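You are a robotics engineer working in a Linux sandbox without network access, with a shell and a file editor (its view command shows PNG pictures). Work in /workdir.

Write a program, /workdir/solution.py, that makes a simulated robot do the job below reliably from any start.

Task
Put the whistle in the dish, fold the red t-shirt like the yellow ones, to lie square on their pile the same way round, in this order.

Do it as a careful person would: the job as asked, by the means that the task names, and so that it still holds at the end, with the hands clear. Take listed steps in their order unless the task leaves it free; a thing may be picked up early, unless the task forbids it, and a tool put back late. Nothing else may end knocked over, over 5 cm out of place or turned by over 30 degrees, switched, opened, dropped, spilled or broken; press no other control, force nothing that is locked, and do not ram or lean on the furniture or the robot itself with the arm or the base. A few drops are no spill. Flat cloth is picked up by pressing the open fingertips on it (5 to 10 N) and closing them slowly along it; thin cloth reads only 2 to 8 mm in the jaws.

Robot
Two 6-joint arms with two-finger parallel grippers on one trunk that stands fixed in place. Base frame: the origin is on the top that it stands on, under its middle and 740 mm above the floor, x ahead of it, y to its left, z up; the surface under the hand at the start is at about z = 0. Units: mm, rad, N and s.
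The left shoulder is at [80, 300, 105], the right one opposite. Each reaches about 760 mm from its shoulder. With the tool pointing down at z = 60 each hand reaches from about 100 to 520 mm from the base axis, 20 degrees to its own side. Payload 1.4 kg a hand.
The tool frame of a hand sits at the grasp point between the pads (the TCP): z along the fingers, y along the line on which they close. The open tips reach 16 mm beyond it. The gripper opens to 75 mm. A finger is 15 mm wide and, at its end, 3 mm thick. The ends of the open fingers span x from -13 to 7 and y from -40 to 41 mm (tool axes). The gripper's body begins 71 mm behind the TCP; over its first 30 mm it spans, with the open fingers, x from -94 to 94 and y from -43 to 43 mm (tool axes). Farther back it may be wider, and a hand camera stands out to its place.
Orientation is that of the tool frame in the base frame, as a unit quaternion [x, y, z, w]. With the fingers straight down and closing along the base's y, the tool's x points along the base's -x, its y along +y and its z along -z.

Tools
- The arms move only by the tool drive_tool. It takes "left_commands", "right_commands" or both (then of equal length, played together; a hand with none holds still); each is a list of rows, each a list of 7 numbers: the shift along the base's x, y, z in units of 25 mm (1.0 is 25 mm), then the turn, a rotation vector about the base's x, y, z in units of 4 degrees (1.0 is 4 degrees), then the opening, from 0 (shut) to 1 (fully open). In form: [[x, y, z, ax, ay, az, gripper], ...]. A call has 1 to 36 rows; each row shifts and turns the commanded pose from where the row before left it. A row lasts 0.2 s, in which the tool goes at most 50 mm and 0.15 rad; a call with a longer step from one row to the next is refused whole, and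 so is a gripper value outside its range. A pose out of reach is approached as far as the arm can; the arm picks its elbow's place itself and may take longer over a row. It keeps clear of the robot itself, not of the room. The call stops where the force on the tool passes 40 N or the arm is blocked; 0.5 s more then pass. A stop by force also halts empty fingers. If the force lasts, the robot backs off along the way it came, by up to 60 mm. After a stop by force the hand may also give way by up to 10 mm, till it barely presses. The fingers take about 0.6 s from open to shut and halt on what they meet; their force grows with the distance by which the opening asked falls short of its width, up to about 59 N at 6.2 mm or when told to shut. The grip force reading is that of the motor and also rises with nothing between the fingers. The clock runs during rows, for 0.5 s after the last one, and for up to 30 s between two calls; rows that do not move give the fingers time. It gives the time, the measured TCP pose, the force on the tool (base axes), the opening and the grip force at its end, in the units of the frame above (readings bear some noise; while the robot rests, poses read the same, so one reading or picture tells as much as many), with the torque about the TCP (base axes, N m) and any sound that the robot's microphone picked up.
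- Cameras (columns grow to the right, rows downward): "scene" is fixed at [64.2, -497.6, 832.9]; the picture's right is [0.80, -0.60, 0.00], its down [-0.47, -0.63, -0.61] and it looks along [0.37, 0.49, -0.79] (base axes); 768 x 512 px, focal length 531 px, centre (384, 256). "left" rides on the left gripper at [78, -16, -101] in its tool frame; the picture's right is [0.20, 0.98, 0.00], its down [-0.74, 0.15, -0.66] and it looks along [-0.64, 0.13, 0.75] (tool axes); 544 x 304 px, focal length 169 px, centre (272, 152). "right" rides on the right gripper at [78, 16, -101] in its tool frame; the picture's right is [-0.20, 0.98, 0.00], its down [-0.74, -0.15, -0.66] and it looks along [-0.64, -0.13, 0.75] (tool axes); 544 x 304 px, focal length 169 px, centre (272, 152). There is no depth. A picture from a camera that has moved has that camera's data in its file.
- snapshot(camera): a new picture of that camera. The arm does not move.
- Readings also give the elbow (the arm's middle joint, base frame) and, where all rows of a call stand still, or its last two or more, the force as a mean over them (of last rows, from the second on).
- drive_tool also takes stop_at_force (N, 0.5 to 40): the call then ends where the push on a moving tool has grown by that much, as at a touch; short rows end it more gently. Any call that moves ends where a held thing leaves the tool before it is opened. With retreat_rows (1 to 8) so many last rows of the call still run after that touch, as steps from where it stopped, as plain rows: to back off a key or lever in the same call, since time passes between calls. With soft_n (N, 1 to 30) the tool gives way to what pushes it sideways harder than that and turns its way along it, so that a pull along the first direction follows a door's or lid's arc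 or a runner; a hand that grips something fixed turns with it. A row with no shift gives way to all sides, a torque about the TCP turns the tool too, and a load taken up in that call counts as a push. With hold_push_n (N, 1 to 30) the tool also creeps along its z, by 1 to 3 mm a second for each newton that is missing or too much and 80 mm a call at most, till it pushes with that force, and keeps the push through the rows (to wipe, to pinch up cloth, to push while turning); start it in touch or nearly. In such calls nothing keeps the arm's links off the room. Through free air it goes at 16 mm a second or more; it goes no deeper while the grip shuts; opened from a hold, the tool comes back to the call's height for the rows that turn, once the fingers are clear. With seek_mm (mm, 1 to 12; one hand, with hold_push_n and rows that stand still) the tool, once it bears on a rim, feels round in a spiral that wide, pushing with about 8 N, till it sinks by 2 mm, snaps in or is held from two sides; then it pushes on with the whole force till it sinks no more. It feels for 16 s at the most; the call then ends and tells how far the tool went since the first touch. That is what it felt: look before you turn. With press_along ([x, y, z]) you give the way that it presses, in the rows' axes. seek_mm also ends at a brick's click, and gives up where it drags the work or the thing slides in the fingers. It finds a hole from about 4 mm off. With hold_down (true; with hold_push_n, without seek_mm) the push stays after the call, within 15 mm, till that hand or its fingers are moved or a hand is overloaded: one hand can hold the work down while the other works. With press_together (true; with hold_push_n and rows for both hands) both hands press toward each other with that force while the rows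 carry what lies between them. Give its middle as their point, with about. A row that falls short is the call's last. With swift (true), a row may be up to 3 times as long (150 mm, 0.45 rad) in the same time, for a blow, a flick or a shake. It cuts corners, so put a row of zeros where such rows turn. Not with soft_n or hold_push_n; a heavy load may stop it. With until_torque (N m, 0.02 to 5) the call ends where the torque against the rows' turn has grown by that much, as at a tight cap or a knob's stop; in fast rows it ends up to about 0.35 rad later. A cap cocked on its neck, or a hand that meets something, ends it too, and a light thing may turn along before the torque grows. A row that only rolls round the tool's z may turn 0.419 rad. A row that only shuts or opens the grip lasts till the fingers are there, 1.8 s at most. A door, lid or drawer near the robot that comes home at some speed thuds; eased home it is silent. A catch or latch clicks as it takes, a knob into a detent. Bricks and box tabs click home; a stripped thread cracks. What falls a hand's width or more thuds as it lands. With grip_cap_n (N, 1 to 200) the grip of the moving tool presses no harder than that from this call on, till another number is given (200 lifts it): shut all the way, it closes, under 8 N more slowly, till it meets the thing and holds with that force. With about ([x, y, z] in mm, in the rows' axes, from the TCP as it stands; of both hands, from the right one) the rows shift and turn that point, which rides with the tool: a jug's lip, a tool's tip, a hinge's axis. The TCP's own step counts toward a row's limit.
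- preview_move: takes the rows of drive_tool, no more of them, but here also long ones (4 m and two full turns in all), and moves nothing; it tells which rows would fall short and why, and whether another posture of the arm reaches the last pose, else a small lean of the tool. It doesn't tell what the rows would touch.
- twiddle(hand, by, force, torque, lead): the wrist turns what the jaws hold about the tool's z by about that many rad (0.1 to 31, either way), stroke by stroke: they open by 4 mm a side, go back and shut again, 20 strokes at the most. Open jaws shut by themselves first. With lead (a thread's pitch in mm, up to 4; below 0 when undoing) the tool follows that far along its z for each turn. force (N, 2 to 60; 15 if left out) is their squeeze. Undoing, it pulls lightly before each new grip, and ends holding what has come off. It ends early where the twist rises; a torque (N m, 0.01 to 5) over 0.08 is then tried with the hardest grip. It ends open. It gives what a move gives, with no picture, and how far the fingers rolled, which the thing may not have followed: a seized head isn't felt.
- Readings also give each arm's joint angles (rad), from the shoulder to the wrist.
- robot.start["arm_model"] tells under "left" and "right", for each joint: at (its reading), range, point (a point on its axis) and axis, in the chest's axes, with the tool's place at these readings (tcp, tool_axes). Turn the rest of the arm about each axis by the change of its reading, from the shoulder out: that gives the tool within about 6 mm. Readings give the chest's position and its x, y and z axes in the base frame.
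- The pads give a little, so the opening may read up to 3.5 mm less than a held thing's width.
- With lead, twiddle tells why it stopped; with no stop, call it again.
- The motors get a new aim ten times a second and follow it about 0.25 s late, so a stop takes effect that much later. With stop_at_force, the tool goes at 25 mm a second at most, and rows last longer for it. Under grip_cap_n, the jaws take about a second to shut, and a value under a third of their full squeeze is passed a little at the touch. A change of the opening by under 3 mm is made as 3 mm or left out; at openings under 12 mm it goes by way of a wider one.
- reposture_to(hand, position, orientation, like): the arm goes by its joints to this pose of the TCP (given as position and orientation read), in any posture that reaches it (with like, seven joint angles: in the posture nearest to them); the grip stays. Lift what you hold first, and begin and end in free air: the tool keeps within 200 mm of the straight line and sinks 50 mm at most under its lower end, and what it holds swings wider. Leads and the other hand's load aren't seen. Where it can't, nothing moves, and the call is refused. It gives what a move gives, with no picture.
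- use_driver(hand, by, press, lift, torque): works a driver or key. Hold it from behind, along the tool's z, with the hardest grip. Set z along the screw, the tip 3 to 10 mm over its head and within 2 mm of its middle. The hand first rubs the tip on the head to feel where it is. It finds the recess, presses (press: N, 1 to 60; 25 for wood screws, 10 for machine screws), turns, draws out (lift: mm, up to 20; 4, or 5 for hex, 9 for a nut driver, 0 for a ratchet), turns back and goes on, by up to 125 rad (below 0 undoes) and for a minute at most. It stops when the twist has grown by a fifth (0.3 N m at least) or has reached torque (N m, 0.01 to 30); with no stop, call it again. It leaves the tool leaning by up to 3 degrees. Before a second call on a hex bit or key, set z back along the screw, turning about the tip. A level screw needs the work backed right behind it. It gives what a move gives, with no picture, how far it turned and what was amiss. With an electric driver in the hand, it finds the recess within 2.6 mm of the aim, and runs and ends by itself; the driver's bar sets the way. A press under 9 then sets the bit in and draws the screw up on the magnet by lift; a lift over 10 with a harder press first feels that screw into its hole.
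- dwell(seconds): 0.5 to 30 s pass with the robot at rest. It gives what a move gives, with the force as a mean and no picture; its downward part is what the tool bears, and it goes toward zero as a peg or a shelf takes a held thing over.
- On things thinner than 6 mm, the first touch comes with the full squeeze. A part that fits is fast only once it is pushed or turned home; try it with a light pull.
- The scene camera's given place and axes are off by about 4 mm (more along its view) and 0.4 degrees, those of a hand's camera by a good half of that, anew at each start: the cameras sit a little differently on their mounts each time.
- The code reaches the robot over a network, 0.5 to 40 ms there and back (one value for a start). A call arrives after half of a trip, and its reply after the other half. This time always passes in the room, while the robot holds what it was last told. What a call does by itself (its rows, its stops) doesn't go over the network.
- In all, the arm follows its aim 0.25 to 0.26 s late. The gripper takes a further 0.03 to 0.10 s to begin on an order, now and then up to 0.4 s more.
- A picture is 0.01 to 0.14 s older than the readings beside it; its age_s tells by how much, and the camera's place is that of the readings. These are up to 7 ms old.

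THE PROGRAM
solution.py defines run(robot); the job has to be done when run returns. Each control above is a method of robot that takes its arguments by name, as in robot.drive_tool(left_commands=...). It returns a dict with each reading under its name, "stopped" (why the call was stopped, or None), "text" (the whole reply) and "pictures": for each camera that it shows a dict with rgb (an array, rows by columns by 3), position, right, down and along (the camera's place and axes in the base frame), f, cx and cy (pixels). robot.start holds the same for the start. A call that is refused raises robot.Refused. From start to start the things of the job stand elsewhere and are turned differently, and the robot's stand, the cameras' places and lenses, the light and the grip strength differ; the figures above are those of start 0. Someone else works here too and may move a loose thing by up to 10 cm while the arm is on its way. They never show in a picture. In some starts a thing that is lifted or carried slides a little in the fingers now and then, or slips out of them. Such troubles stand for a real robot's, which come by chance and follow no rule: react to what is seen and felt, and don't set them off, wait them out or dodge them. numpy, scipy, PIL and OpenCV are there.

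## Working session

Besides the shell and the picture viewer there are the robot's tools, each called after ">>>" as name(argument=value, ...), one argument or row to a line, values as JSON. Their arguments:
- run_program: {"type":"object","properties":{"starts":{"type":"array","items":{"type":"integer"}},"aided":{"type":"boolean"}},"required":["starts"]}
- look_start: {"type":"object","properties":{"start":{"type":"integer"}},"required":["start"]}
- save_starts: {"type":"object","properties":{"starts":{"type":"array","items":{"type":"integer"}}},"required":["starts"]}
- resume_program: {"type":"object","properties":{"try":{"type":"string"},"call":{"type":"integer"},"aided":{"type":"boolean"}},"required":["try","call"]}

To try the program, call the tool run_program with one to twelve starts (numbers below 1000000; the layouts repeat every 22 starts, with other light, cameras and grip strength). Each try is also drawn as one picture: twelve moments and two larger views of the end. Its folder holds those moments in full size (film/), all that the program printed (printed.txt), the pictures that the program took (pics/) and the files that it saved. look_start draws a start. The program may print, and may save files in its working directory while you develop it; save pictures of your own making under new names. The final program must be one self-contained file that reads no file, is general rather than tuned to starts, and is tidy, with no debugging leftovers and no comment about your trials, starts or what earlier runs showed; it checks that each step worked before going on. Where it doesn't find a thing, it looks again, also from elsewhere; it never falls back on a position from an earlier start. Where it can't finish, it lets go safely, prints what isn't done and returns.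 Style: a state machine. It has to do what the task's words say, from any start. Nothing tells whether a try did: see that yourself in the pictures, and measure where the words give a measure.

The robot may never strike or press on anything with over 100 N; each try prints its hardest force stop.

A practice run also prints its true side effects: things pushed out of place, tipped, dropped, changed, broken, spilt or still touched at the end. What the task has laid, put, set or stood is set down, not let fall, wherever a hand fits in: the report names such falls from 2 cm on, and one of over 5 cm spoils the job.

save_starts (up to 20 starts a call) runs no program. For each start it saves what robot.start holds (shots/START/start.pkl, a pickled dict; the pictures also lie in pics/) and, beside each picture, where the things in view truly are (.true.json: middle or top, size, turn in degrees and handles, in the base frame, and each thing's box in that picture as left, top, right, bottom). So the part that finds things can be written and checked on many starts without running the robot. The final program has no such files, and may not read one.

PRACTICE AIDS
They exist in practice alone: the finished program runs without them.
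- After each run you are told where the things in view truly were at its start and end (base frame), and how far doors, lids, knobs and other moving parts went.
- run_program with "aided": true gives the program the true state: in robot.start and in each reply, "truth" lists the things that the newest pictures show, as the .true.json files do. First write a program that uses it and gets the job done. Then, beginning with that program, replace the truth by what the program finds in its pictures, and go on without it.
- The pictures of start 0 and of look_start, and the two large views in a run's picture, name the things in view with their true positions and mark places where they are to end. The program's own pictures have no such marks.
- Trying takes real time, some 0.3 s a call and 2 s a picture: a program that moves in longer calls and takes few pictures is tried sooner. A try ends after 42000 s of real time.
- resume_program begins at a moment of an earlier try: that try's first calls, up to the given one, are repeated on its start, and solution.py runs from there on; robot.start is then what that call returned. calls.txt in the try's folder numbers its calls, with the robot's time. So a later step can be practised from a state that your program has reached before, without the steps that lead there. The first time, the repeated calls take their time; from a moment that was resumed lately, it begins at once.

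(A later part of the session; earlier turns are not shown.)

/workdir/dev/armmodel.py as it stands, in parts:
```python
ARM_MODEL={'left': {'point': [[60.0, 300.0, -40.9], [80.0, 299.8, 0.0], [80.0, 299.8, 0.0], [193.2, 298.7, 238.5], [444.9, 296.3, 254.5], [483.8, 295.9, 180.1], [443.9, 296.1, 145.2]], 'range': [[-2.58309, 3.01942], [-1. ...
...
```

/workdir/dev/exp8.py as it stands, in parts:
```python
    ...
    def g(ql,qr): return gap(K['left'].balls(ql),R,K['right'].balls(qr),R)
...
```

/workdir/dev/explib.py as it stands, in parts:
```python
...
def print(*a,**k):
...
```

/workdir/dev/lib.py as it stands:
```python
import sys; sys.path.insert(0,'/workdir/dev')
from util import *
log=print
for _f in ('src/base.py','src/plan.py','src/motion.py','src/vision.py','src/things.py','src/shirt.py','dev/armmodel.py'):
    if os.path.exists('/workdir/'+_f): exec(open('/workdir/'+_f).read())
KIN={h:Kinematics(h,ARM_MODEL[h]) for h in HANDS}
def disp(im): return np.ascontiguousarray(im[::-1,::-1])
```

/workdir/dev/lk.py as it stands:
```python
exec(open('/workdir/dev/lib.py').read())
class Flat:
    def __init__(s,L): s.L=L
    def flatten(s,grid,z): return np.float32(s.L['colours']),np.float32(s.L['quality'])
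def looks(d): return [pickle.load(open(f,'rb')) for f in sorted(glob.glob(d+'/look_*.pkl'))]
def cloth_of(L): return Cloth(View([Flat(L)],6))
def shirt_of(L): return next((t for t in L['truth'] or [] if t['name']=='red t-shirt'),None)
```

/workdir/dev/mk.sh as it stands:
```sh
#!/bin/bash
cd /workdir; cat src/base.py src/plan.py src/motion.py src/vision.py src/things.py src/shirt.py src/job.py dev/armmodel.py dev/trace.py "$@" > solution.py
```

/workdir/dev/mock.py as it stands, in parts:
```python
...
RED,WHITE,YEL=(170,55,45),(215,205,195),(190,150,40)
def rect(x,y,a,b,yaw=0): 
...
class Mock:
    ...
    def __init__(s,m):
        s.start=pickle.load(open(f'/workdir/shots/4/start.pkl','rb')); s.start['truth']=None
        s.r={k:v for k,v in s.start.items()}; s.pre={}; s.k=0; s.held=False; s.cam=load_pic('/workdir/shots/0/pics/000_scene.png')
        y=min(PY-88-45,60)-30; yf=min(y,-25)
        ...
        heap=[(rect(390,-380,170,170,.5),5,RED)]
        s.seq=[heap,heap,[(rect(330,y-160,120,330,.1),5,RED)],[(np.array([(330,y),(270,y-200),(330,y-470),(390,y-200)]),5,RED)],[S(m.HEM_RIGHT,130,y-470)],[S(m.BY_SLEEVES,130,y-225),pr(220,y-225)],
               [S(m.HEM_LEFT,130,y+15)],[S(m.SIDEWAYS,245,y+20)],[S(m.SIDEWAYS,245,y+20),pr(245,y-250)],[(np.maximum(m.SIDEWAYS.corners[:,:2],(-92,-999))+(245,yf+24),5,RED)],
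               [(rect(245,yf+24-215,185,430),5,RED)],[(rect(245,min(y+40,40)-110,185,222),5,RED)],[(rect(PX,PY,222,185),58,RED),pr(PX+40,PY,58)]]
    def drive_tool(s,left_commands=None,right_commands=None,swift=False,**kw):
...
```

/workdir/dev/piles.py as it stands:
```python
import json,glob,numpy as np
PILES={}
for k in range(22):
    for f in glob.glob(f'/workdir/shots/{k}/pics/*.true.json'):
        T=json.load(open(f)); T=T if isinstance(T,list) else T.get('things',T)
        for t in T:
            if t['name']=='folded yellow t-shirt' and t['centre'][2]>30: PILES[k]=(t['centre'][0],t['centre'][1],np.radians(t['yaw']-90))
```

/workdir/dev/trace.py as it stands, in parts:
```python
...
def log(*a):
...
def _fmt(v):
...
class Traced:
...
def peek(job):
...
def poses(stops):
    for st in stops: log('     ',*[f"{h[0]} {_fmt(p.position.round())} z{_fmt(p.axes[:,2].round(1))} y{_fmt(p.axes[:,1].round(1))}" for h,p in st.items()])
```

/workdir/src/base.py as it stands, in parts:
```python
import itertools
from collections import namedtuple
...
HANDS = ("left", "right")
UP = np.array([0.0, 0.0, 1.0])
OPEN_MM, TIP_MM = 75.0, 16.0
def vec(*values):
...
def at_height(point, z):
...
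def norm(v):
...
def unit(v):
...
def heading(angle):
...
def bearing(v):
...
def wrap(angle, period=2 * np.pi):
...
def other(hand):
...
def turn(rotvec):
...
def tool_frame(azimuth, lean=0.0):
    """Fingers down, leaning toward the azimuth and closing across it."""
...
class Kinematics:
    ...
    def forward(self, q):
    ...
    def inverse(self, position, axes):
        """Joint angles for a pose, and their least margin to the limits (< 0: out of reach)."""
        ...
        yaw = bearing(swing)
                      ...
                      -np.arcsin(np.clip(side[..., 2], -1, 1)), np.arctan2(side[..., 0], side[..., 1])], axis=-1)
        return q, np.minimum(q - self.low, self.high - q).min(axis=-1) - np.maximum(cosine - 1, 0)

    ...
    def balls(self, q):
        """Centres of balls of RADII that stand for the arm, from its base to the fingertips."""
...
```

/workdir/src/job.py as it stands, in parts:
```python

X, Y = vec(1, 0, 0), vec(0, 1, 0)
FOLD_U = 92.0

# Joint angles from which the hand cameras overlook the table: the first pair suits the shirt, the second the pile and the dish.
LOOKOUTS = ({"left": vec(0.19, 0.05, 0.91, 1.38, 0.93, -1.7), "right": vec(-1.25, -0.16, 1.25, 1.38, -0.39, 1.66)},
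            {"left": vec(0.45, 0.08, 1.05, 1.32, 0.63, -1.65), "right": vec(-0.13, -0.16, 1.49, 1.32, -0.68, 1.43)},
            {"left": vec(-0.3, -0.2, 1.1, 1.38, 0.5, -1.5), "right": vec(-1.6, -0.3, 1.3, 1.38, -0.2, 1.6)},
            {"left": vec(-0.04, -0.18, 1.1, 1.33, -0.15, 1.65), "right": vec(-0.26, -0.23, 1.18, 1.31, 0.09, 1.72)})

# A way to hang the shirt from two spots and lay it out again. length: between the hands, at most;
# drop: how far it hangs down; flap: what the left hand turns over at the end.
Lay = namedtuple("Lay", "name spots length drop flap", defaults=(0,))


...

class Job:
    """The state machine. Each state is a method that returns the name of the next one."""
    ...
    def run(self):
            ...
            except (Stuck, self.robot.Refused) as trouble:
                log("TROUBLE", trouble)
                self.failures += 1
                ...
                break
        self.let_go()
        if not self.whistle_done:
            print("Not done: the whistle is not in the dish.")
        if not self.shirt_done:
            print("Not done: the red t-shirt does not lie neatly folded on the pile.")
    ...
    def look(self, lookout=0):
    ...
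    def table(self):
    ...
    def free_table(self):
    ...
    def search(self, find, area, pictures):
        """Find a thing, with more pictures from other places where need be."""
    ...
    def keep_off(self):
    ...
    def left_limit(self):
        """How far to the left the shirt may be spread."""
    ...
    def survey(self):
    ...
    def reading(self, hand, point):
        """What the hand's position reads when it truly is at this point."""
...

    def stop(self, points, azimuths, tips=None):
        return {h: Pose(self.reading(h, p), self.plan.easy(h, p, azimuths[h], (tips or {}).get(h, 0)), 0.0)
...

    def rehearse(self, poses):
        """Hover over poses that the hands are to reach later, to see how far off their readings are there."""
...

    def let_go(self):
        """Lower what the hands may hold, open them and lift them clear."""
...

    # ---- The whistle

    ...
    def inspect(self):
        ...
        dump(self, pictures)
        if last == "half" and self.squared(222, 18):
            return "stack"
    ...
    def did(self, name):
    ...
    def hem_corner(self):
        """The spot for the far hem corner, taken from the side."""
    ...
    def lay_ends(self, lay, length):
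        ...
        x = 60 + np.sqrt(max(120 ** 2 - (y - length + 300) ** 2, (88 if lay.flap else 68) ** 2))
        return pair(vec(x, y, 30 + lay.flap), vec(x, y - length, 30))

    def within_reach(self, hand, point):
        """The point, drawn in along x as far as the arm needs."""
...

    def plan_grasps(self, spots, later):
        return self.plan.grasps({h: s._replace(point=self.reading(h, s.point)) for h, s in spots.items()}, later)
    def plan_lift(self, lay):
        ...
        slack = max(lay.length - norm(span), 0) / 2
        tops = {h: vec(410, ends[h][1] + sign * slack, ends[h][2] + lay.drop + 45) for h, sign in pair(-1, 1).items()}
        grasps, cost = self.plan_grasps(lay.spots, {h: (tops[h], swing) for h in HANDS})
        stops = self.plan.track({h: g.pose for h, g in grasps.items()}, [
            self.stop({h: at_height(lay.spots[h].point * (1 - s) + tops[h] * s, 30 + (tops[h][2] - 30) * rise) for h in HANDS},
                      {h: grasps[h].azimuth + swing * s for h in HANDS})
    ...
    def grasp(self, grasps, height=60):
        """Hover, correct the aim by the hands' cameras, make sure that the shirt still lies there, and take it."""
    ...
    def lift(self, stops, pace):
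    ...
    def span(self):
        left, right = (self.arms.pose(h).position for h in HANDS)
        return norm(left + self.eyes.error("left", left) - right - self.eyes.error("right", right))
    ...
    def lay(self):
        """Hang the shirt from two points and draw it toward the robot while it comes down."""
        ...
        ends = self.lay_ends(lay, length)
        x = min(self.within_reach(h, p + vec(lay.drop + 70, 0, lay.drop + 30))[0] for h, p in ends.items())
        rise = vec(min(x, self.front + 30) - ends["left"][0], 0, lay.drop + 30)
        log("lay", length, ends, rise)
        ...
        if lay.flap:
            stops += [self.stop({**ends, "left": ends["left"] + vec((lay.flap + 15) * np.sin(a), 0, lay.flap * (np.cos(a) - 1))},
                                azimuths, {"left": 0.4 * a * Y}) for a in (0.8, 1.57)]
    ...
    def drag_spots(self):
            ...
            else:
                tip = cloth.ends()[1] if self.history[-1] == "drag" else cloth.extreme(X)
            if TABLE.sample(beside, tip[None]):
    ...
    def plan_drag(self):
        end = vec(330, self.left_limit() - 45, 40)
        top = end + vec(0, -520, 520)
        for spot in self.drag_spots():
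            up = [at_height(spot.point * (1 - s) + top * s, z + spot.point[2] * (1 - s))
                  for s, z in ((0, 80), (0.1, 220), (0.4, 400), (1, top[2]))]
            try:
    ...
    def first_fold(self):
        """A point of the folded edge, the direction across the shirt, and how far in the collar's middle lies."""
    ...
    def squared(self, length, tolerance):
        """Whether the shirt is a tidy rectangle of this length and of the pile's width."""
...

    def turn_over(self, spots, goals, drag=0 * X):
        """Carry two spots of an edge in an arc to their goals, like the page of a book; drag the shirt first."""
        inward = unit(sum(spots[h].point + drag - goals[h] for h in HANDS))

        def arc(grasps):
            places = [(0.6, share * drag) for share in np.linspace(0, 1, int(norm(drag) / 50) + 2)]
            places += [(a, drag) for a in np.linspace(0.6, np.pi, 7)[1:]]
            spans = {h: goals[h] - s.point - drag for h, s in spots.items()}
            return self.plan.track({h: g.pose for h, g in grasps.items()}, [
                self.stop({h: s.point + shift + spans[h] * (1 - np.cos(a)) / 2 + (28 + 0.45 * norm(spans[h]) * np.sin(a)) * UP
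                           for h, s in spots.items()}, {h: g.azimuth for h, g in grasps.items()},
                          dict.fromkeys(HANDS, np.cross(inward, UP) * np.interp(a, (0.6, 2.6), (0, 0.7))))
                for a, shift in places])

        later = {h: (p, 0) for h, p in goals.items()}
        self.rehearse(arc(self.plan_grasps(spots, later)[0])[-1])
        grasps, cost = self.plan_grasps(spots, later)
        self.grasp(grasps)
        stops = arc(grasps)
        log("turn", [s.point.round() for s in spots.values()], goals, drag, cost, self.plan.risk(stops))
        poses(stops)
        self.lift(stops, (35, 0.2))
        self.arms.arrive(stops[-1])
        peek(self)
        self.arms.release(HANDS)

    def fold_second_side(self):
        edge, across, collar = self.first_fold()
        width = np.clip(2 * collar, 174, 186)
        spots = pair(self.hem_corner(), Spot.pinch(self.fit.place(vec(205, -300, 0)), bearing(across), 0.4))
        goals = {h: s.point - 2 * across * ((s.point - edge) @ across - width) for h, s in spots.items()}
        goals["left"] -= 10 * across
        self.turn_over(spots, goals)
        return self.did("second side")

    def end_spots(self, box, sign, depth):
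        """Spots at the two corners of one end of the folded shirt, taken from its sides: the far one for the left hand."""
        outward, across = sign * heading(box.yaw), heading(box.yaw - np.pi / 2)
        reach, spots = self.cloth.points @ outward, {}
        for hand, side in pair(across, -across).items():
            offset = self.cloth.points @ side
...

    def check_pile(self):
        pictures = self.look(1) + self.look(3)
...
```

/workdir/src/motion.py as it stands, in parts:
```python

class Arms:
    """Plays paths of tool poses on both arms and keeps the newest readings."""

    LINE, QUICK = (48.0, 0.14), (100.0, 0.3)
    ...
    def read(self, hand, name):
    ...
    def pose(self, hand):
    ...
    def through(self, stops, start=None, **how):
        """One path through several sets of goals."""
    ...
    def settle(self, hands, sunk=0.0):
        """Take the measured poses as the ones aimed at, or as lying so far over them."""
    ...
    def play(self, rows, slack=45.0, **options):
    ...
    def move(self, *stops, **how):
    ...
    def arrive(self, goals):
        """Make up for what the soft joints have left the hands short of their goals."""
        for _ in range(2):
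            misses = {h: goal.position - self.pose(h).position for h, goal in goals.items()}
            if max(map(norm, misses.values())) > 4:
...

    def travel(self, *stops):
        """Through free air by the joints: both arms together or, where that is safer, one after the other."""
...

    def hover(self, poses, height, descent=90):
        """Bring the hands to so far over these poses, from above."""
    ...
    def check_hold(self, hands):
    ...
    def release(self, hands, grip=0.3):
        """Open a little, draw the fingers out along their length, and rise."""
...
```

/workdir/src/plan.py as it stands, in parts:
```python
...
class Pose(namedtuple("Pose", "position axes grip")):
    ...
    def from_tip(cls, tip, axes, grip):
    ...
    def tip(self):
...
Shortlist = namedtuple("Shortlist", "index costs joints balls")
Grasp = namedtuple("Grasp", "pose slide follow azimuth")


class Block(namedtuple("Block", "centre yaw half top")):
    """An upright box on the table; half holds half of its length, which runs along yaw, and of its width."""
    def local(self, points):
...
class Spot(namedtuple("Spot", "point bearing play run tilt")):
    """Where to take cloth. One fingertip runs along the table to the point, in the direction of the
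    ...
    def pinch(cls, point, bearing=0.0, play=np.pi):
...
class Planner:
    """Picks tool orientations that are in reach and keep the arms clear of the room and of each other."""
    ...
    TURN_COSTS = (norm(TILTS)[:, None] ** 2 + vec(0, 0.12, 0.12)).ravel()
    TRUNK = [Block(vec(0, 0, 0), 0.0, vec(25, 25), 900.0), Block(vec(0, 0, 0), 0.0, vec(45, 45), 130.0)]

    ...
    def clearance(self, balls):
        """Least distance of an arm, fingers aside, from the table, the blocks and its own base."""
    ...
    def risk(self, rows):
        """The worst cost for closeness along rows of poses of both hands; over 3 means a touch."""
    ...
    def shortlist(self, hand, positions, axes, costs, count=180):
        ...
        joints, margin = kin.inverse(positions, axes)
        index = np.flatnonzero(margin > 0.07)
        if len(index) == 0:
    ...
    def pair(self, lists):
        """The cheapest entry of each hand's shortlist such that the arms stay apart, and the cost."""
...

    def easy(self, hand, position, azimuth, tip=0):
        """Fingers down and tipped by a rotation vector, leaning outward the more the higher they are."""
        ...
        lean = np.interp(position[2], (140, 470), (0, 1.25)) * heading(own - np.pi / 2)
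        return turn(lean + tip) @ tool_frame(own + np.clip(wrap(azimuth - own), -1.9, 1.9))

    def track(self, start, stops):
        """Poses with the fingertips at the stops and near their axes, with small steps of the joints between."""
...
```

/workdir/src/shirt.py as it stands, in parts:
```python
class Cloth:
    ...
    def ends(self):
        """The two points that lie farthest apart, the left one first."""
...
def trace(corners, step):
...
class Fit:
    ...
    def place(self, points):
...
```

```bash
cd /workdir && python3 - <<'EOF'
def edit(p,*pairs):
    s=open(p).read()
    for a,b in pairs:
        assert s.count(a)==1,(p,a,s.count(a)); s=s.replace(a,b)
    open(p,'w').write(s)
def between(p,a,b,new):
    s=open(p).read(); i=s.index(a); j=s.index(b,i); open(p,'w').write(s[:i]+new+s[j:])
open('dev/ed.py','w').write('''def edit(p,*pairs):
    s=open(p).read()
    for a,b in pairs:
        assert s.count(a)==1,(p,a,s.count(a)); s=s.replace(a,b)
    open(p,'w').write(s)
def between(p,a,b,new):
    s=open(p).read(); i=s.index(a); j=s.index(b,i) if b else len(s); open(p,'w').write(s[:i]+new+s[j:])
''')
edit('src/plan.py',('''    def easy(self, hand, position, azimuth, tip=0):''','''    def within_reach(self, hand, tip):
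        """A place for the fingertips, shifted along x as far as the arm needs."""
        x, y, z = tip - self.kin[hand].base
        near, far = np.interp(z, (120, 260, 480), (95, 122, 200)) ** 2 - y * y, 710 ** 2 - y * y - (z - 105) ** 2
        return tip + X * (np.clip(x, np.sqrt(max(near, 0)), np.sqrt(max(far, 100 ** 2))) - x)

    def easy(self, hand, position, azimuth, tip=0):'''),("margin > 0.07","margin > 0.05"))
edit('src/base.py',('UP = np.array([0.0, 0.0, 1.0])','X, Y, UP = np.eye(3)'))
between('src/motion.py','    def travel(self','    def hover','''    def parked(self, hand):
        return Pose(*self.kin[hand].forward(LOOKOUTS[0][hand]), self.grip[hand])

    def travel(self, *stops):
        """Through free air by the joints: both arms together or, where that is safer, one after the other."""
        alone = {h: [{h: stop[h]} for stop in stops] for h in stops[0]}
        routes, costed = [[stops]], []
        for h in alone if len(alone) == 2 else ():
            routes += [[alone[h], alone[other(h)]], [[{h: self.parked(h)}], alone[other(h)], alone[h]]]
        for route in routes:
            legs, rows = [], [self.aim]
            for leg in route:
                legs.append(self.through(leg, rows[-1], pace=self.QUICK, by_joints=True))
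                rows += [{**rows[-1], **row} for row in legs[-1]]
            costed.append((self.plan.risk(rows) + 0.4 * len(route), legs))
        for leg in min(costed, key=lambda entry: entry[0])[1]:
            self.play(leg)
        self.settle(alone)

''')
edit('src/motion.py',('''

class Arms:''','''

# Joint angles from which the hand cameras overlook the table: the first pair suits the shirt, the second the pile and the dish.
LOOKOUTS = ({"left": vec(0.19, 0.05, 0.91, 1.38, 0.93, -1.7), "right": vec(-1.25, -0.16, 1.25, 1.38, -0.39, 1.66)},
            {"left": vec(0.45, 0.08, 1.05, 1.32, 0.63, -1.65), "right": vec(-0.13, -0.16, 1.49, 1.32, -0.68, 1.43)},
            {"left": vec(-0.3, -0.2, 1.1, 1.38, 0.5, -1.5), "right": vec(-1.6, -0.3, 1.3, 1.38, -0.2, 1.6)},
            {"left": vec(-0.04, -0.18, 1.1, 1.33, -0.15, 1.65), "right": vec(-0.26, -0.23, 1.18, 1.31, 0.09, 1.72)})


class Arms:'''),("goal.position - self.pose(h).position for","goal.tip - self.pose(h).tip for"))
J='src/job.py'
between(J,'X, Y = vec','# A way to hang','FOLD_U, PACKET_LENGTH = 92.0, 224.0\n\n')
between(J,'    def stop(self','    def rehearse','''    def stop(self, points, azimuths, leans=None):
        """Poses with the shut fingertips at these points."""
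        return {h: Pose.from_tip(self.plan.within_reach(h, self.reading(h, p)),
                                 self.plan.easy(h, p, azimuths[h], (leans or {}).get(h, 0)), 0.0) for h, p in points.items()}

''')
between(J,'    def let_go','    # ---- The whistle','''    def lower(self, hands):
        """Bring what these hands hold down to the table, clear of the pile and the dish."""
        start = {h: self.arms.aim[h] for h in hands}
        points = {h: at_height(self.whistle.centre, 6) if self.held else at_height(p.tip, 25) for h, p in start.items()}
        if not self.held:
            shift = Y * max(max(p[1] for p in points.values()) - self.left_limit() + 60, 0)
            points = {h: p - shift for h, p in points.items()}
        azimuths = {h: bearing(p.axes[:, 1]) - np.pi / 2 for h, p in start.items()}
        above = {h: at_height(p, max(start[h].tip[2] * 0.8, 100)) for h, p in points.items()}
        self.arms.move(*self.plan.track(start, [self.stop(above, azimuths), self.stop(points, azimuths)]), by_joints=True)

    def let_go(self):
        """Lower what the hands may hold, open them and lift them clear."""
        arms = self.arms
        for hands in (HANDS, ["right"], ["left"]):
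            arms.settle(hands)
            holding = [h for h in hands if arms.grip[h] == 0 and arms.width(h) > 1 and arms.aim[h].tip[2] > 75]
            with contextlib.suppress(Stuck, self.robot.Refused):
                if holding:
                    self.lower(holding)
            busy = [h for h in hands if arms.grip[h] == 0 or arms.aim[h].tip[2] < 65]
            with contextlib.suppress(Stuck, self.robot.Refused):
                if busy:
                    arms.release(busy, 0.45)
        self.held = None

''')
edit('src/base.py',('import itertools','import contextlib'))
between(J,'    def within_reach','    def plan_grasps','')
edit(J,("        self.let_go()\n        if not self.whistle_done","        self.let_go()\n        with contextlib.suppress(Stuck, self.robot.Refused):\n            self.arms.travel({h: self.arms.parked(h) for h in HANDS})\n        if not self.whistle_done"),
 ("vec(x, y, 30 + lay.flap), vec(x, y - length, 30)","vec(x, y, 14 + lay.flap), vec(x, y - length, 14)"),
 ("vec(410, ends[h][1] + sign * slack, ends[h][2] + lay.drop + 45)","vec(422, ends[h][1] + sign * slack, ends[h][2] + lay.drop + 53)"),
 ("30 + (tops[h][2] - 30) * rise","14 + (tops[h][2] - 14) * rise"),
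 ("(self.arms.pose(h).position for h in HANDS)","(self.arms.pose(h).tip for h in HANDS)"),
 ("self.within_reach(h, p + vec(lay.drop + 70, 0, lay.drop + 30))","self.plan.within_reach(h, p + vec(lay.drop + 84, 0, lay.drop + 38))"),
 ('vec(min(x, self.front + 30) - ends["left"][0], 0, lay.drop + 30)','vec(min(x, self.front + 44) - ends["left"][0], 0, lay.drop + 38)'),
 ("(lay.flap + 15) * np.sin(a)","(lay.flap + 8) * np.sin(a)"),
 ("cloth.ends()[1] if","cloth.ends()[0] if"),
 ('''        end = vec(330, self.left_limit() - 45, 40)
        top = end + vec(0, -520, 520)
''','''        top = vec(335, self.left_limit() - 90, 555)
        end = top - vec(5, 520, 531)
'''),
 ("((0, 80), (0.1, 220), (0.4, 400), (1, top[2]))","((0, 65), (0.1, 205), (0.4, 390), (1, top[2]))"))
between(J,'    def turn_over','    def check_pile','''    def turn_over(self, spots, goals, drag=0 * X):
        """Carry two spots of an edge in an arc to their goals, like the page of a book; drag the shirt first."""
        spans = {h: (goals[h] - s.point - drag) * vec(1, 1, 0) for h, s in spots.items()}
        onward = unit(sum(spans.values()))

        def stop(grasps, angle, shift):
            share = np.interp(angle, (0.6, 2.6), (0, 1))
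            return self.stop({h: s.point + shift + spans[h] * (1 - np.cos(angle)) / 2
                              + (goals[h][2] + 0.45 * norm(spans[h]) * np.sin(angle)) * UP for h, s in spots.items()},
                             {h: g.azimuth + share * g.flip(onward) for h, g in grasps.items()},
                             dict.fromkeys(HANDS, 0.7 * share * np.cross(UP, onward)))

        def arc(grasps):
            steps = int(norm(drag) / 45)
            places = [(0.6, min(k / steps, 1) * drag) for k in range(steps + 3)] if steps else [(0.6, drag)]
            places += [(angle, drag) for angle in np.linspace(0.6, np.pi, 7)[1:]]
            return self.plan.track({h: g.pose for h, g in grasps.items()}, [stop(grasps, *place) for place in places])

        later = {h: (p, 0) for h, p in goals.items()}
        self.rehearse(arc(self.plan_grasps(spots, later)[0])[-1])
        grasps, cost = self.plan_grasps(spots, later)
        self.grasp(grasps)
        stops = arc(grasps)
        log("turn", [s.point.round() for s in spots.values()], goals, drag, cost, self.plan.risk(stops))
        poses([{h: g.pose for h, g in grasps.items()}] + stops)
        self.lift(stops, (35, 0.2))
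        self.arms.arrive(stops[-1])
        peek(self)
        self.arms.release(HANDS)

    def fold_second_side(self):
        edge, across, collar = self.first_fold()
        width = np.clip(2 * collar, 178, 188) + 10
        spots = pair(self.hem_corner(), Spot.pinch(self.fit.place(vec(205, -300, 0)), bearing(across), 0.4))
        goals = {h: mirrored(s.point, edge + width * across, across) + 15 * UP for h, s in spots.items()}
        goals["left"] -= 10 * across
        self.turn_over(spots, goals)
        return self.did("second side")

    def end_spots(self, box):
        """Spots at the left end of the folded shirt: the far corner for the left hand, the near one for the right."""
        along, across = heading(box.yaw), heading(box.yaw - np.pi / 2)
        reach, spots = self.cloth.points @ along, {}
        for hand, side, slant in (("left", across, -0.1), ("right", -across, 0.9)):
            offset = self.cloth.points @ side
            end = reach[np.abs(offset - box.centre @ side - box.half[1] + 30) < 8].max()
            edge = offset[np.abs(reach - end + 30) < 12].max()
            spots[hand] = Spot.edge((edge - 22) * side + (end - 24) * along, box.yaw + np.pi + slant, 0.3, 0.42)
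        return spots

    def fold_in_half(self):
        """Draw the strip to the left by its hem, into the reach of both hands, and lay the hem on the shoulders."""
        box = self.cloth.box(np.pi / 2)
        along, spots = heading(box.yaw), self.end_spots(box)
        fold = box.centre + (PACKET_LENGTH - box.half[0]) * along
        drag = along * max(min(self.left_limit() - 25, 35) - fold[1], 0)
        self.turn_over(spots, {h: mirrored(s.point, fold, along) + drag + 20 * UP for h, s in spots.items()}, drag)
        return self.did("half")

    def stack(self):
        """Lift the folded shirt by its fold, set its collar on the pile's near edge and lay it away from the robot."""
        arms, box = self.arms, self.cloth.box(np.pi / 2)
        along, spots = heading(box.yaw), self.end_spots(box)
        start, half = (spots["left"].point + spots["right"].point) / 2, (spots["left"].point - spots["right"].point) / 2
        hang = box.local(start)[0] + box.half[0]
        pile = self.pile = self.search(find_pile, self.table(), self.look(1))
        out, swing = heading(pile.yaw), wrap(pile.yaw + np.pi - box.yaw)
        upright = pile.centre - (box.half[0] + 10) * out + (pile.top + hang + 5) * UP
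        end = pile.centre + (hang - box.half[0]) * out + (pile.top + 16) * UP

        def stop(grasps, centre, swung, flipped):
            arm = turn(swing * swung * UP) @ (half + (mirrored(half, 0, along) - half) * flipped)
            return self.stop(pair(centre + arm, centre - arm),
                             {h: g.azimuth + swing * swung + g.flip(along) * flipped for h, g in grasps.items()},
                             dict.fromkeys(HANDS, np.cross(UP, out) * max(flipped - 0.5, 0)))

        def route(grasps):
            top, over = start - 0.6 * hang * along + (hang + 85) * UP, upright + 25 * (UP + out)
            places = [(start + (top - start) * vec(s * s, s * s, s), 0, s / 2) for s in (0.2, 0.45, 0.7, 1)]
            places += [(top + (over - top) * vec(s * s, s, s), min(1.25 * s, 1), 0.5) for s in (0.2, 0.4, 0.6, 0.8, 1)]
            places += [(upright + (end - upright) * s + 11 * np.sin(np.pi * s) * (UP + out), 1, 0.5 + s / 2)
                       for s in np.linspace(0, 1, 6)]
            return self.plan.track({h: g.pose for h, g in grasps.items()}, [stop(grasps, *place) for place in places])

        later = dict.fromkeys(HANDS, (end, swing))
        self.rehearse(route(self.plan_grasps(spots, later)[0])[-1])
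        grasps, cost = self.plan_grasps(spots, later)
        self.grasp(grasps)
        stops = route(grasps)
        log("stack", [s.point.round() for s in spots.values()], hang, pile, end, cost, self.plan.risk(stops))
        poses([{h: g.pose for h, g in grasps.items()}] + stops)
        self.lift(stops[:10], (35, 0.2))
        peek(self)
        arms.move(*stops[10:], pace=(28, 0.2), by_joints=True)
        arms.check_hold(HANDS)
        arms.arrive(stops[-1])
        peek(self)
        arms.release(HANDS)
        self.did("stack")
        return "check_pile"

''')
edit(J,('''class Job:''','''def mirrored(point, origin, normal):
    return point - 2 * normal * ((point - origin) @ normal)


class Job:'''),("self.squared(222, 18)","self.squared(PACKET_LENGTH, 18)"))
edit('src/plan.py',('''Grasp = namedtuple("Grasp", "pose slide follow azimuth")
''','''

class Grasp(namedtuple("Grasp", "pose slide follow azimuth")):
    def flip(self, direction):
        """How far the hand has to roll to follow cloth that is turned over in this direction."""
        return 2 * wrap(bearing(direction) + np.pi / 2 - self.azimuth, np.pi)
'''))
edit('dev/trace.py',("_fmt(p.position.round())","_fmt(p.tip.round())"))
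edit('dev/mock.py',("rect(245,min(y+40,40)-110,185,222)","rect(245,min(y+5,35)-110,185,222)"),("[(rect(330,y-160,120,330,.1),5,RED)],[(np.array([(330,y),(270,y-200),(330,y-470),(390,y-200)]),5,RED)]","[(rect(330,y-400,120,330,.1),5,RED)],[(np.array([(330,y),(270,y-200),(330,y-470),(390,y-200)])-(0,110),5,RED)]"))
EOF
dev/mk.sh; time PYTHONDONTWRITEBYTECODE=1 python3 dev/mock.py; grep -E "STATE|TROUBLE" /tmp/mock/log.txt | tr '\n' ' '; sed -n '/STATE fold_in_half/,$p' /tmp/mock/log.txt | grep -E "^ +l|^turn|^stack"
```

```text
MOCK step 5 call 98: arms 324 (row 11/12) pile 67 self 4
MOCK step 5 call 99: arms 322 (row 2/2) pile 64 self 4
Not done: the red t-shirt does not lie neatly folded on the pile.
STATE survey STATE find_whistle STATE pick_whistle STATE place_whistle STATE find_whistle STATE inspect STATE drag_out STATE inspect STATE drag_out STATE inspect STATE lay STATE inspect STATE lay STATE inspect STATE lay STATE inspect STATE lay STATE inspect STATE lay STATE inspect STATE lay STATE inspect STATE fold_second_side STATE inspect STATE fold_in_half STATE inspect STATE stack TROUBLE a place is out of reach STATE inspect STATE stack TROUBLE a place is out of reach STATE inspect STATE stack TROUBLE a place is out of reach STATE inspect STATE drag_out STATE inspect turn [[316,-26,0],[174,-24,0]] {left:[316,-145,20] right:[174,-148,20]} [0.00,242,0] 0.28 0
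      l [317,-7,13] z[-0,-0.40,-0.90] y[0.10,0.90,-0.40] r [156,-17,13] z[0.40,-0,-0.90] y[-0.90,0.30,-0.40]
      l [316,-58,111] z[-0.10,-0.50,-0.90] y[0.10,0.90,-0.50] r [174,-56,113] z[0.40,0,-0.90] y[-0.90,-0,-0.40]
      l [316,-10,111] z[0,-0.20,-1] y[0.10,1,-0.20] r [174,-7,113] z[0.40,0.20,-0.90] y[-0.90,0,-0.40]
      l [316,38,111] z[0,-0.10,-1] y[0.10,1,-0.10] r [174,41,113] z[0.40,0.20,-0.90] y[-0.90,0,-0.40]
      l [316,87,111] z[-0.10,-0.10,-1] y[0.10,1,-0.10] r [174,89,113] z[0.30,0.50,-0.80] y[-0.90,0.10,-0.40]
      l [316,135,111] z[-0.10,-0.10,-1] y[0.10,1,-0.10] r [174,137,113] z[0.30,0.60,-0.70] y[-0.90,0.10,-0.40]
      l [316,183,111] z[-0.10,-0.10,-1] y[0.10,1,-0.10] r [174,186,113] z[0.40,0.70,-0.70] y[-0.90,0.10,-0.40]
      l [316,183,111] z[-0.10,-0.10,-1] y[0.10,1,-0.10] r [174,186,113] z[0.40,0.70,-0.60] y[-0.90,0.40,-0.10]
      l [316,183,111] z[-0.10,-0.10,-1] y[0.10,1,-0.10] r [174,186,113] z[0.20,0.90,-0.50] y[-0.80,0.40,0.40]
      l [316,128,158] z[0.10,-0.10,-1] y[0.10,1,-0.10] r [174,130,160] z[0.10,0.90,-0.40] y[-0.30,0.40,0.90]
      l [316,57,181] z[0.30,-0,-1] y[-0,1,-0] r [174,58,183] z[0,1,-0.30] y[-0.20,0.30,0.90]
      l [316,-18,175] z[0.30,-0.10,-0.90] y[-0.10,1,-0.10] r [174,-19,177] z[0.20,1,-0.30] y[0.20,0.20,1]
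      l [316,-84,141] z[0.40,-0.10,-0.90] y[0.20,1,-0.10] r [174,-86,143] z[0.20,0.80,-0.50] y[0.50,0.30,0.80]
      l [316,-129,87] z[0.30,-0.20,-0.90] y[0.20,1,-0.10] r [175,-131,88] z[0.20,0.70,-0.70] y[0.70,0.40,0.60]
      l [316,-145,20] z[0,-0.30,-1] y[0.30,0.90,-0.30] r [175,-147,20] z[0.10,0.60,-0.80] y[0.80,0.50,0.40]
real	0m59.304s
user	0m57.588s
sys	0m1.061s
```

```bash
cd /workdir && cat > dev/res.py <<'EOF'
def run(robot):
    job=Job(Traced(robot)); job.survey(); job.dish=job.search(find_dish,job.free_table(),job.look(1)); job.keep_off()
    job.whistle_done=True; job.history=list(RESUME); job.survey=lambda:'inspect'; job.find_whistle=lambda:'done'
    for s in STOP_AT: setattr(job,s,lambda:'done')
    job.run()
EOF
cat > dev/res.sh <<'EOF'
#!/bin/bash
# res.sh "last step" "states to stop at"
cd /workdir; echo "RESUME=['$1']; STOP_AT='${2:-drag_out lay}'.split()" > /tmp/cfg.py; dev/mk.sh /tmp/cfg.py dev/res.py
EOF
PYTHONPATH=dev python3 - <<'EOF'
from ed import *
edit('src/plan.py',('''        near, far = np.interp(z, (120, 260, 480), (95, 122, 200)) ** 2 - y * y, 710 ** 2 - y * y - (z - 105) ** 2
''','''        near, far = np.interp(z, *self.LEAST_RADIUS) ** 2 - y * y, 710 ** 2 - y * y - (z - 105) ** 2
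'''),('''    TRUNK = [''','''    LEAST_RADIUS = ((120, 260, 480), (90, 122, 200))
    TRUNK = ['''),('''        return turn(lean + tip) @ tool_frame(own + np.clip(wrap(azimuth - own), -1.9, 1.9))''','''        room = norm((position - self.kin[hand].base)[:2]) - np.interp(position[2], *self.LEAST_RADIUS)
        roll = np.interp(room, (0, 30), (0.95, 1.9))
        return turn(lean + tip) @ tool_frame(own + np.clip(wrap(azimuth - own), -roll, roll))'''))
between('src/job.py','    def stop(self','    def rehearse','''    def stop(self, points, azimuths, leans=None):
        """Poses with the shut fingertips at these points."""
        tips = {h: self.plan.within_reach(h, self.reading(h, p)) for h, p in points.items()}
        return {h: Pose.from_tip(p, self.plan.easy(h, p, azimuths[h], (leans or {}).get(h, 0)), 0.0) for h, p in tips.items()}

''')
edit('dev/mock.py',("s.k=0; s.held","s.k=int(os.environ.get('STEP',0)); s.held"))
EOF
dev/res.sh half; for P in 280,235 292,282 255,109; do echo == $P; STEP=11 PILE=$P PYTHONDONTWRITEBYTECODE=1 python3 dev/mock.py; grep -E "TROUBLE|^stack|ON PILE" /tmp/mock/log.txt; [ $P = 280,235 ] && grep -E "^ +l" /tmp/mock/log.txt; done
```

```text
== 280,235
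MOCK step 11 call 33: arms 15 (row 2/27) pile 80 self 115
stack [[316,11,0],[174,14,0]] 198 <279,230 0d 225x192> [366,230,66] 0.53 0.07
ON PILE <280,235 0d 221x186> <279,230 0d 225x192> [[-2.25,4.00],[-4.75,4.00],[-4.75,-6.00],[-2.25,-6.00]] [2,-0.50] 0.99 True
      l [318,30,13] z[-0.20,-0.40,-0.90] y[0.10,0.90,-0.40] r [158,20,7] z[0.10,-0.10,-1] y[-0.90,0.40,-0.10]
      l [316,6,57] z[-0.10,-0.30,-0.90] y[0.10,0.90,-0.40] r [174,9,57] z[0.40,0.20,-0.90] y[-0.90,0.30,-0.40]
      l [316,-13,127] z[0.10,-0.50,-0.90] y[0.10,0.90,-0.50] r [174,-11,127] z[0.50,0.50,-0.70] y[-0.60,0.80,0.10]
      l [316,-47,198] z[0.20,-0.50,-0.80] y[0.10,0.90,-0.50] r [174,-45,198] z[0.50,0.60,-0.60] y[-0.50,0.80,0.40]
      l [316,-107,283] z[0.30,-0.70,-0.60] y[0.10,0.70,-0.70] r [175,-106,283] z[0.60,0.60,-0.60] y[-0.30,0.80,0.60]
      l [308,-12,282] z[0.30,-0.60,-0.70] y[-0.30,0.70,-0.70] r [178,-66,282] z[0.50,0.60,-0.60] y[-0.50,0.80,0.40]
      l [285,78,281] z[0.40,-0.50,-0.80] y[-0.60,0.50,-0.60] r [185,-22,281] z[0.30,0.60,-0.70] y[-0.80,0.60,0.20]
      l [250,161,280] z[0.50,-0.40,-0.80] y[-0.50,0.60,-0.60] r [196,30,280] z[0.20,0.70,-0.70] y[-0.90,0.40,0.10]
      l [206,233,279] z[0.70,-0.20,-0.70] y[-0.50,0.50,-0.70] r [205,92,279] z[0.20,0.70,-0.70] y[-1,0.10,-0.20]
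      l [188,301,278] z[0.70,0.20,-0.70] y[-0.60,0.70,-0.50] r [183,160,278] z[-0,0.70,-0.70] y[-1,0,0.10]
      l [180,301,253] z[0.70,0.20,-0.70] y[-0.60,0.70,-0.40] r [158,160,253] z[-0.10,0.70,-0.70] y[-1,0,0.10]
      l [206,301,222] z[0.60,0.20,-0.80] y[-0.80,0.10,-0.60] r [206,160,222] z[-0.20,0.70,-0.70] y[-0.90,0.10,0.30]
      l [251,301,189] z[0.30,0,-0.90] y[-0.90,-0,-0.30] r [252,160,189] z[-0.10,0.60,-0.80] y[-0.60,0.60,0.50]
      l [293,301,151] z[0.10,0,-1] y[-1,-0.10,-0.10] r [294,160,151] z[-0.10,0.70,-0.80] y[-0.50,0.60,0.60]
      l [330,301,110] z[-0,0,-1] y[-1,-0.10,0] r [332,160,110] z[-0,0.60,-0.80] y[-0.30,0.80,0.60]
      l [365,301,66] z[-0.10,0,-1] y[-1,-0.10,0.10] r [367,160,66] z[0,0.50,-0.90] y[-0.10,0.90,0.50]
== 292,282
Not done: the red t-shirt does not lie neatly folded on the pile.
TROUBLE a place is out of reach
TROUBLE a place is out of reach
TROUBLE a place is out of reach
== 255,109
MOCK step 11 call 31: arms 18 (row 16/17) pile 26 self 72
MOCK step 11 call 32: arms 18 (row 0/3) pile 27 self 72
stack [[316,-71,0],[174,-71,0]] 199 <256,100 0d 220x198> [344,100,66] 0.75 0
ON PILE <255,109 0d 221x184> <256,100 0d 220x198> [[-4.75,6.50],[-2.25,6.50],[-2.25,-11],[-4.75,-11]] [2,2] 1.00 True
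```

```bash
cd /workdir && sed -i 's/                log("TROUBLE", trouble)/                log("TROUBLE", trouble, where())/' src/job.py && cat >> dev/trace.py <<'EOF'
def where():
    import traceback,sys
    tb=sys.exc_info()[2]; names=[f.name for f in traceback.extract_tb(tb)][2:]
    while tb.tb_next: tb=tb.tb_next
    v=tb.tb_frame.f_locals
    return '@'+'>'.join(n for n in names if n[0]!='<')+(f" {v['hand']} {_fmt(np.reshape(v['positions'],(-1,3))[0])} {_fmt(v['axes'][0].T.round(1))}" if 'positions' in v else '')
EOF
dev/res.sh half; STEP=11 PILE=292,282 PYTHONDONTWRITEBYTECODE=1 python3 dev/mock.py; grep -E "TROUBLE|^stack|ON PILE" /tmp/mock/log.txt; cat > /tmp/a.py <<'EOF'
exec(open('/workdir/dev/lk.py').read())
from piles import PILES
for d in sorted(glob.glob('/workdir/runs/040_start*')):
    n=int(d.split('start')[-1]); x,y,a=PILES[n%22]; o=[]
    for L in looks(d)[::4]:
        b=Block(*L['pile']); o.append(f"({b.centre[0]-x:.0f},{b.centre[1]-y:.0f},{np.degrees(b.yaw-a):.0f}d {2*b.half[0]:.0f}x{2*b.half[1]:.0f})")
    print(n,[l for l in open(d+'/log.txt') if l.startswith('pile')][0][:28],(x,y,round(np.degrees(a))),*o)
EOF
python3 /tmp/a.py
```

```text
Not done: the red t-shirt does not lie neatly folded on the pile.
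TROUBLE a place is out of reach @route>track>shortlist left [164,347,267] [[-0.10,-1,-0.20],[-0.90,0.20,-0.30],[0.40,0.20,-0.90]]
TROUBLE a place is out of reach @route>track>shortlist left [164,347,267] [[-0.10,-1,-0.20],[-0.90,0.20,-0.30],[0.40,0.20,-0.90]]
TROUBLE a place is out of reach @route>track>shortlist left [164,347,267] [[-0.10,-1,-0.20],[-0.90,0.20,-0.30],[0.40,0.20,-0.90]]
100 pile <288,229 6d 223x187> fr (288.0, 210.0, 6) (-2,16,-3d 223x189) (-1,16,-2d 223x189) (0,17,-2d 220x189) (-2,16,-3d 221x189)
102 pile <297,210 -3d 224x190> f (292.0, 208.0, -3) (-5,1,3d 207x190) (2,-0,-0d 218x193) (6,-2,-0d 221x196) (-5,1,3d 212x190)
103 pile <287,171 -6d 220x193> f (285.0, 182.0, -7) (1,-11,-0d 223x186) (2,-10,1d 221x185) (7,-16,1d 209x184) (0,-12,-0d 223x188)
108 pile <312,264 0d 212x185> fr (309.0, 268.0, -2) (6,-6,2d 217x177) (5,-6,2d 220x178) (7,-6,2d 215x178) (7,-6,2d 215x177)
109 pile <288,276 3d 212x186> fr (292.0, 282.0, 2) (-3,-5,1d 213x182) (-3,-6,1d 213x183) (-4,-5,1d 214x181) (-4,-4,2d 212x183)
88 pile <293,249 -5d 213x184> f (282.0, 242.0, -4) (7,8,4d 210x182) (10,8,0d 211x179) (11,8,0d 211x179)
90 pile <294,263 -9d 210x193> f (292.0, 261.0, -7) (-6,2,2d 199x184) (-6,2,2d 204x184) (-6,2,2d 199x184) (-2,2,-4d 209x195)
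91 pile <260,114 0d 217x185> fr (262.0, 121.0, 2) (-3,-9,-2d 215x182) (-3,-10,-2d 215x180) (-1,-6,-2d 205x182) (-5,-10,-2d 217x180)
92 pile <280,206 0d 218x180> fr (289.0, 207.0, 1) (-10,0,-1d 215x177) (-10,2,-1d 215x175) (-10,2,-1d 215x175) (-10,2,-1d 215x175)
96 pile <285,201 -11d 216x182>  (282.0, 194.0, -11) (-1,7,1d 212x180) (2,7,1d 219x181) (-2,6,2d 213x181)
97 pile <247,115 -6d 217x183> f (255.0, 109.0, -6) (-8,5,0d 213x181) (-8,6,-0d 216x183) (-8,5,0d 217x184) (-9,7,0d 219x184)
98 pile <280,129 10d 224x182> f (281.0, 125.0, 10) (-0,3,0d 224x183) (-1,3,0d 224x182) (-1,3,0d 224x183) (-1,3,0d 224x183)
```

```bash
cd /workdir && PYTHONPATH=dev python3 - <<'EOF'
from ed import *
edit('src/base.py',('''        return q, np.minimum(q - self.low, self.high - q).min(axis=-1) - np.maximum(cosine - 1, 0)''',
'''        margin = np.minimum(q - self.low, self.high - q).min(axis=-1) - np.maximum(cosine - 1, 0)
        return q, np.minimum(margin, norm(swing[..., :2]) / 300)'''))
EOF
cat > /tmp/a.py <<'EOF'
exec(open('/workdir/dev/lib.py').read())
P=Planner(ARM_MODEL); k=KIN['left']
for roll in (1.2,.95,.7,-.95):
  o=[]
  for z in (20,80,120,160,200,230,255,280,320,400,480,560):
    for r in range(80,300,3):
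        tip=k.base+vec(r,0,z); lean=np.interp(z,(140,470),(0,1.25))*heading(-np.pi/2)
        AX=P.TURNS@turn(lean)@tool_frame(roll); q,m=k.inverse(tip-16*AX[:,:,2],AX); i=np.flatnonzero(m>.05)
        if len(i) and (P.clearance(k.balls(q[i]))>8).sum()>=2: o.append((z,r)); break
  print(roll,o)
EOF
python3 /tmp/a.py
```

```text
1.2 [(20, 80), (80, 83), (120, 89), (160, 101), (200, 116), (230, 125), (255, 125), (280, 140), (320, 155), (400, 152), (480, 80), (560, 80)]
0.95 [(20, 80), (80, 83), (120, 89), (160, 95), (200, 110), (230, 125), (255, 131), (280, 134), (320, 146), (400, 155), (480, 80), (560, 80)]
0.7 [(20, 80), (80, 83), (120, 89), (160, 95), (200, 116), (230, 119), (255, 131), (280, 137), (320, 146), (400, 158), (480, 95), (560, 80)]
-0.95 [(20, 80), (80, 86), (120, 89), (160, 92), (200, 113), (230, 122), (255, 131), (280, 140), (320, 143), (400, 155), (480, 80), (560, 80)]
```

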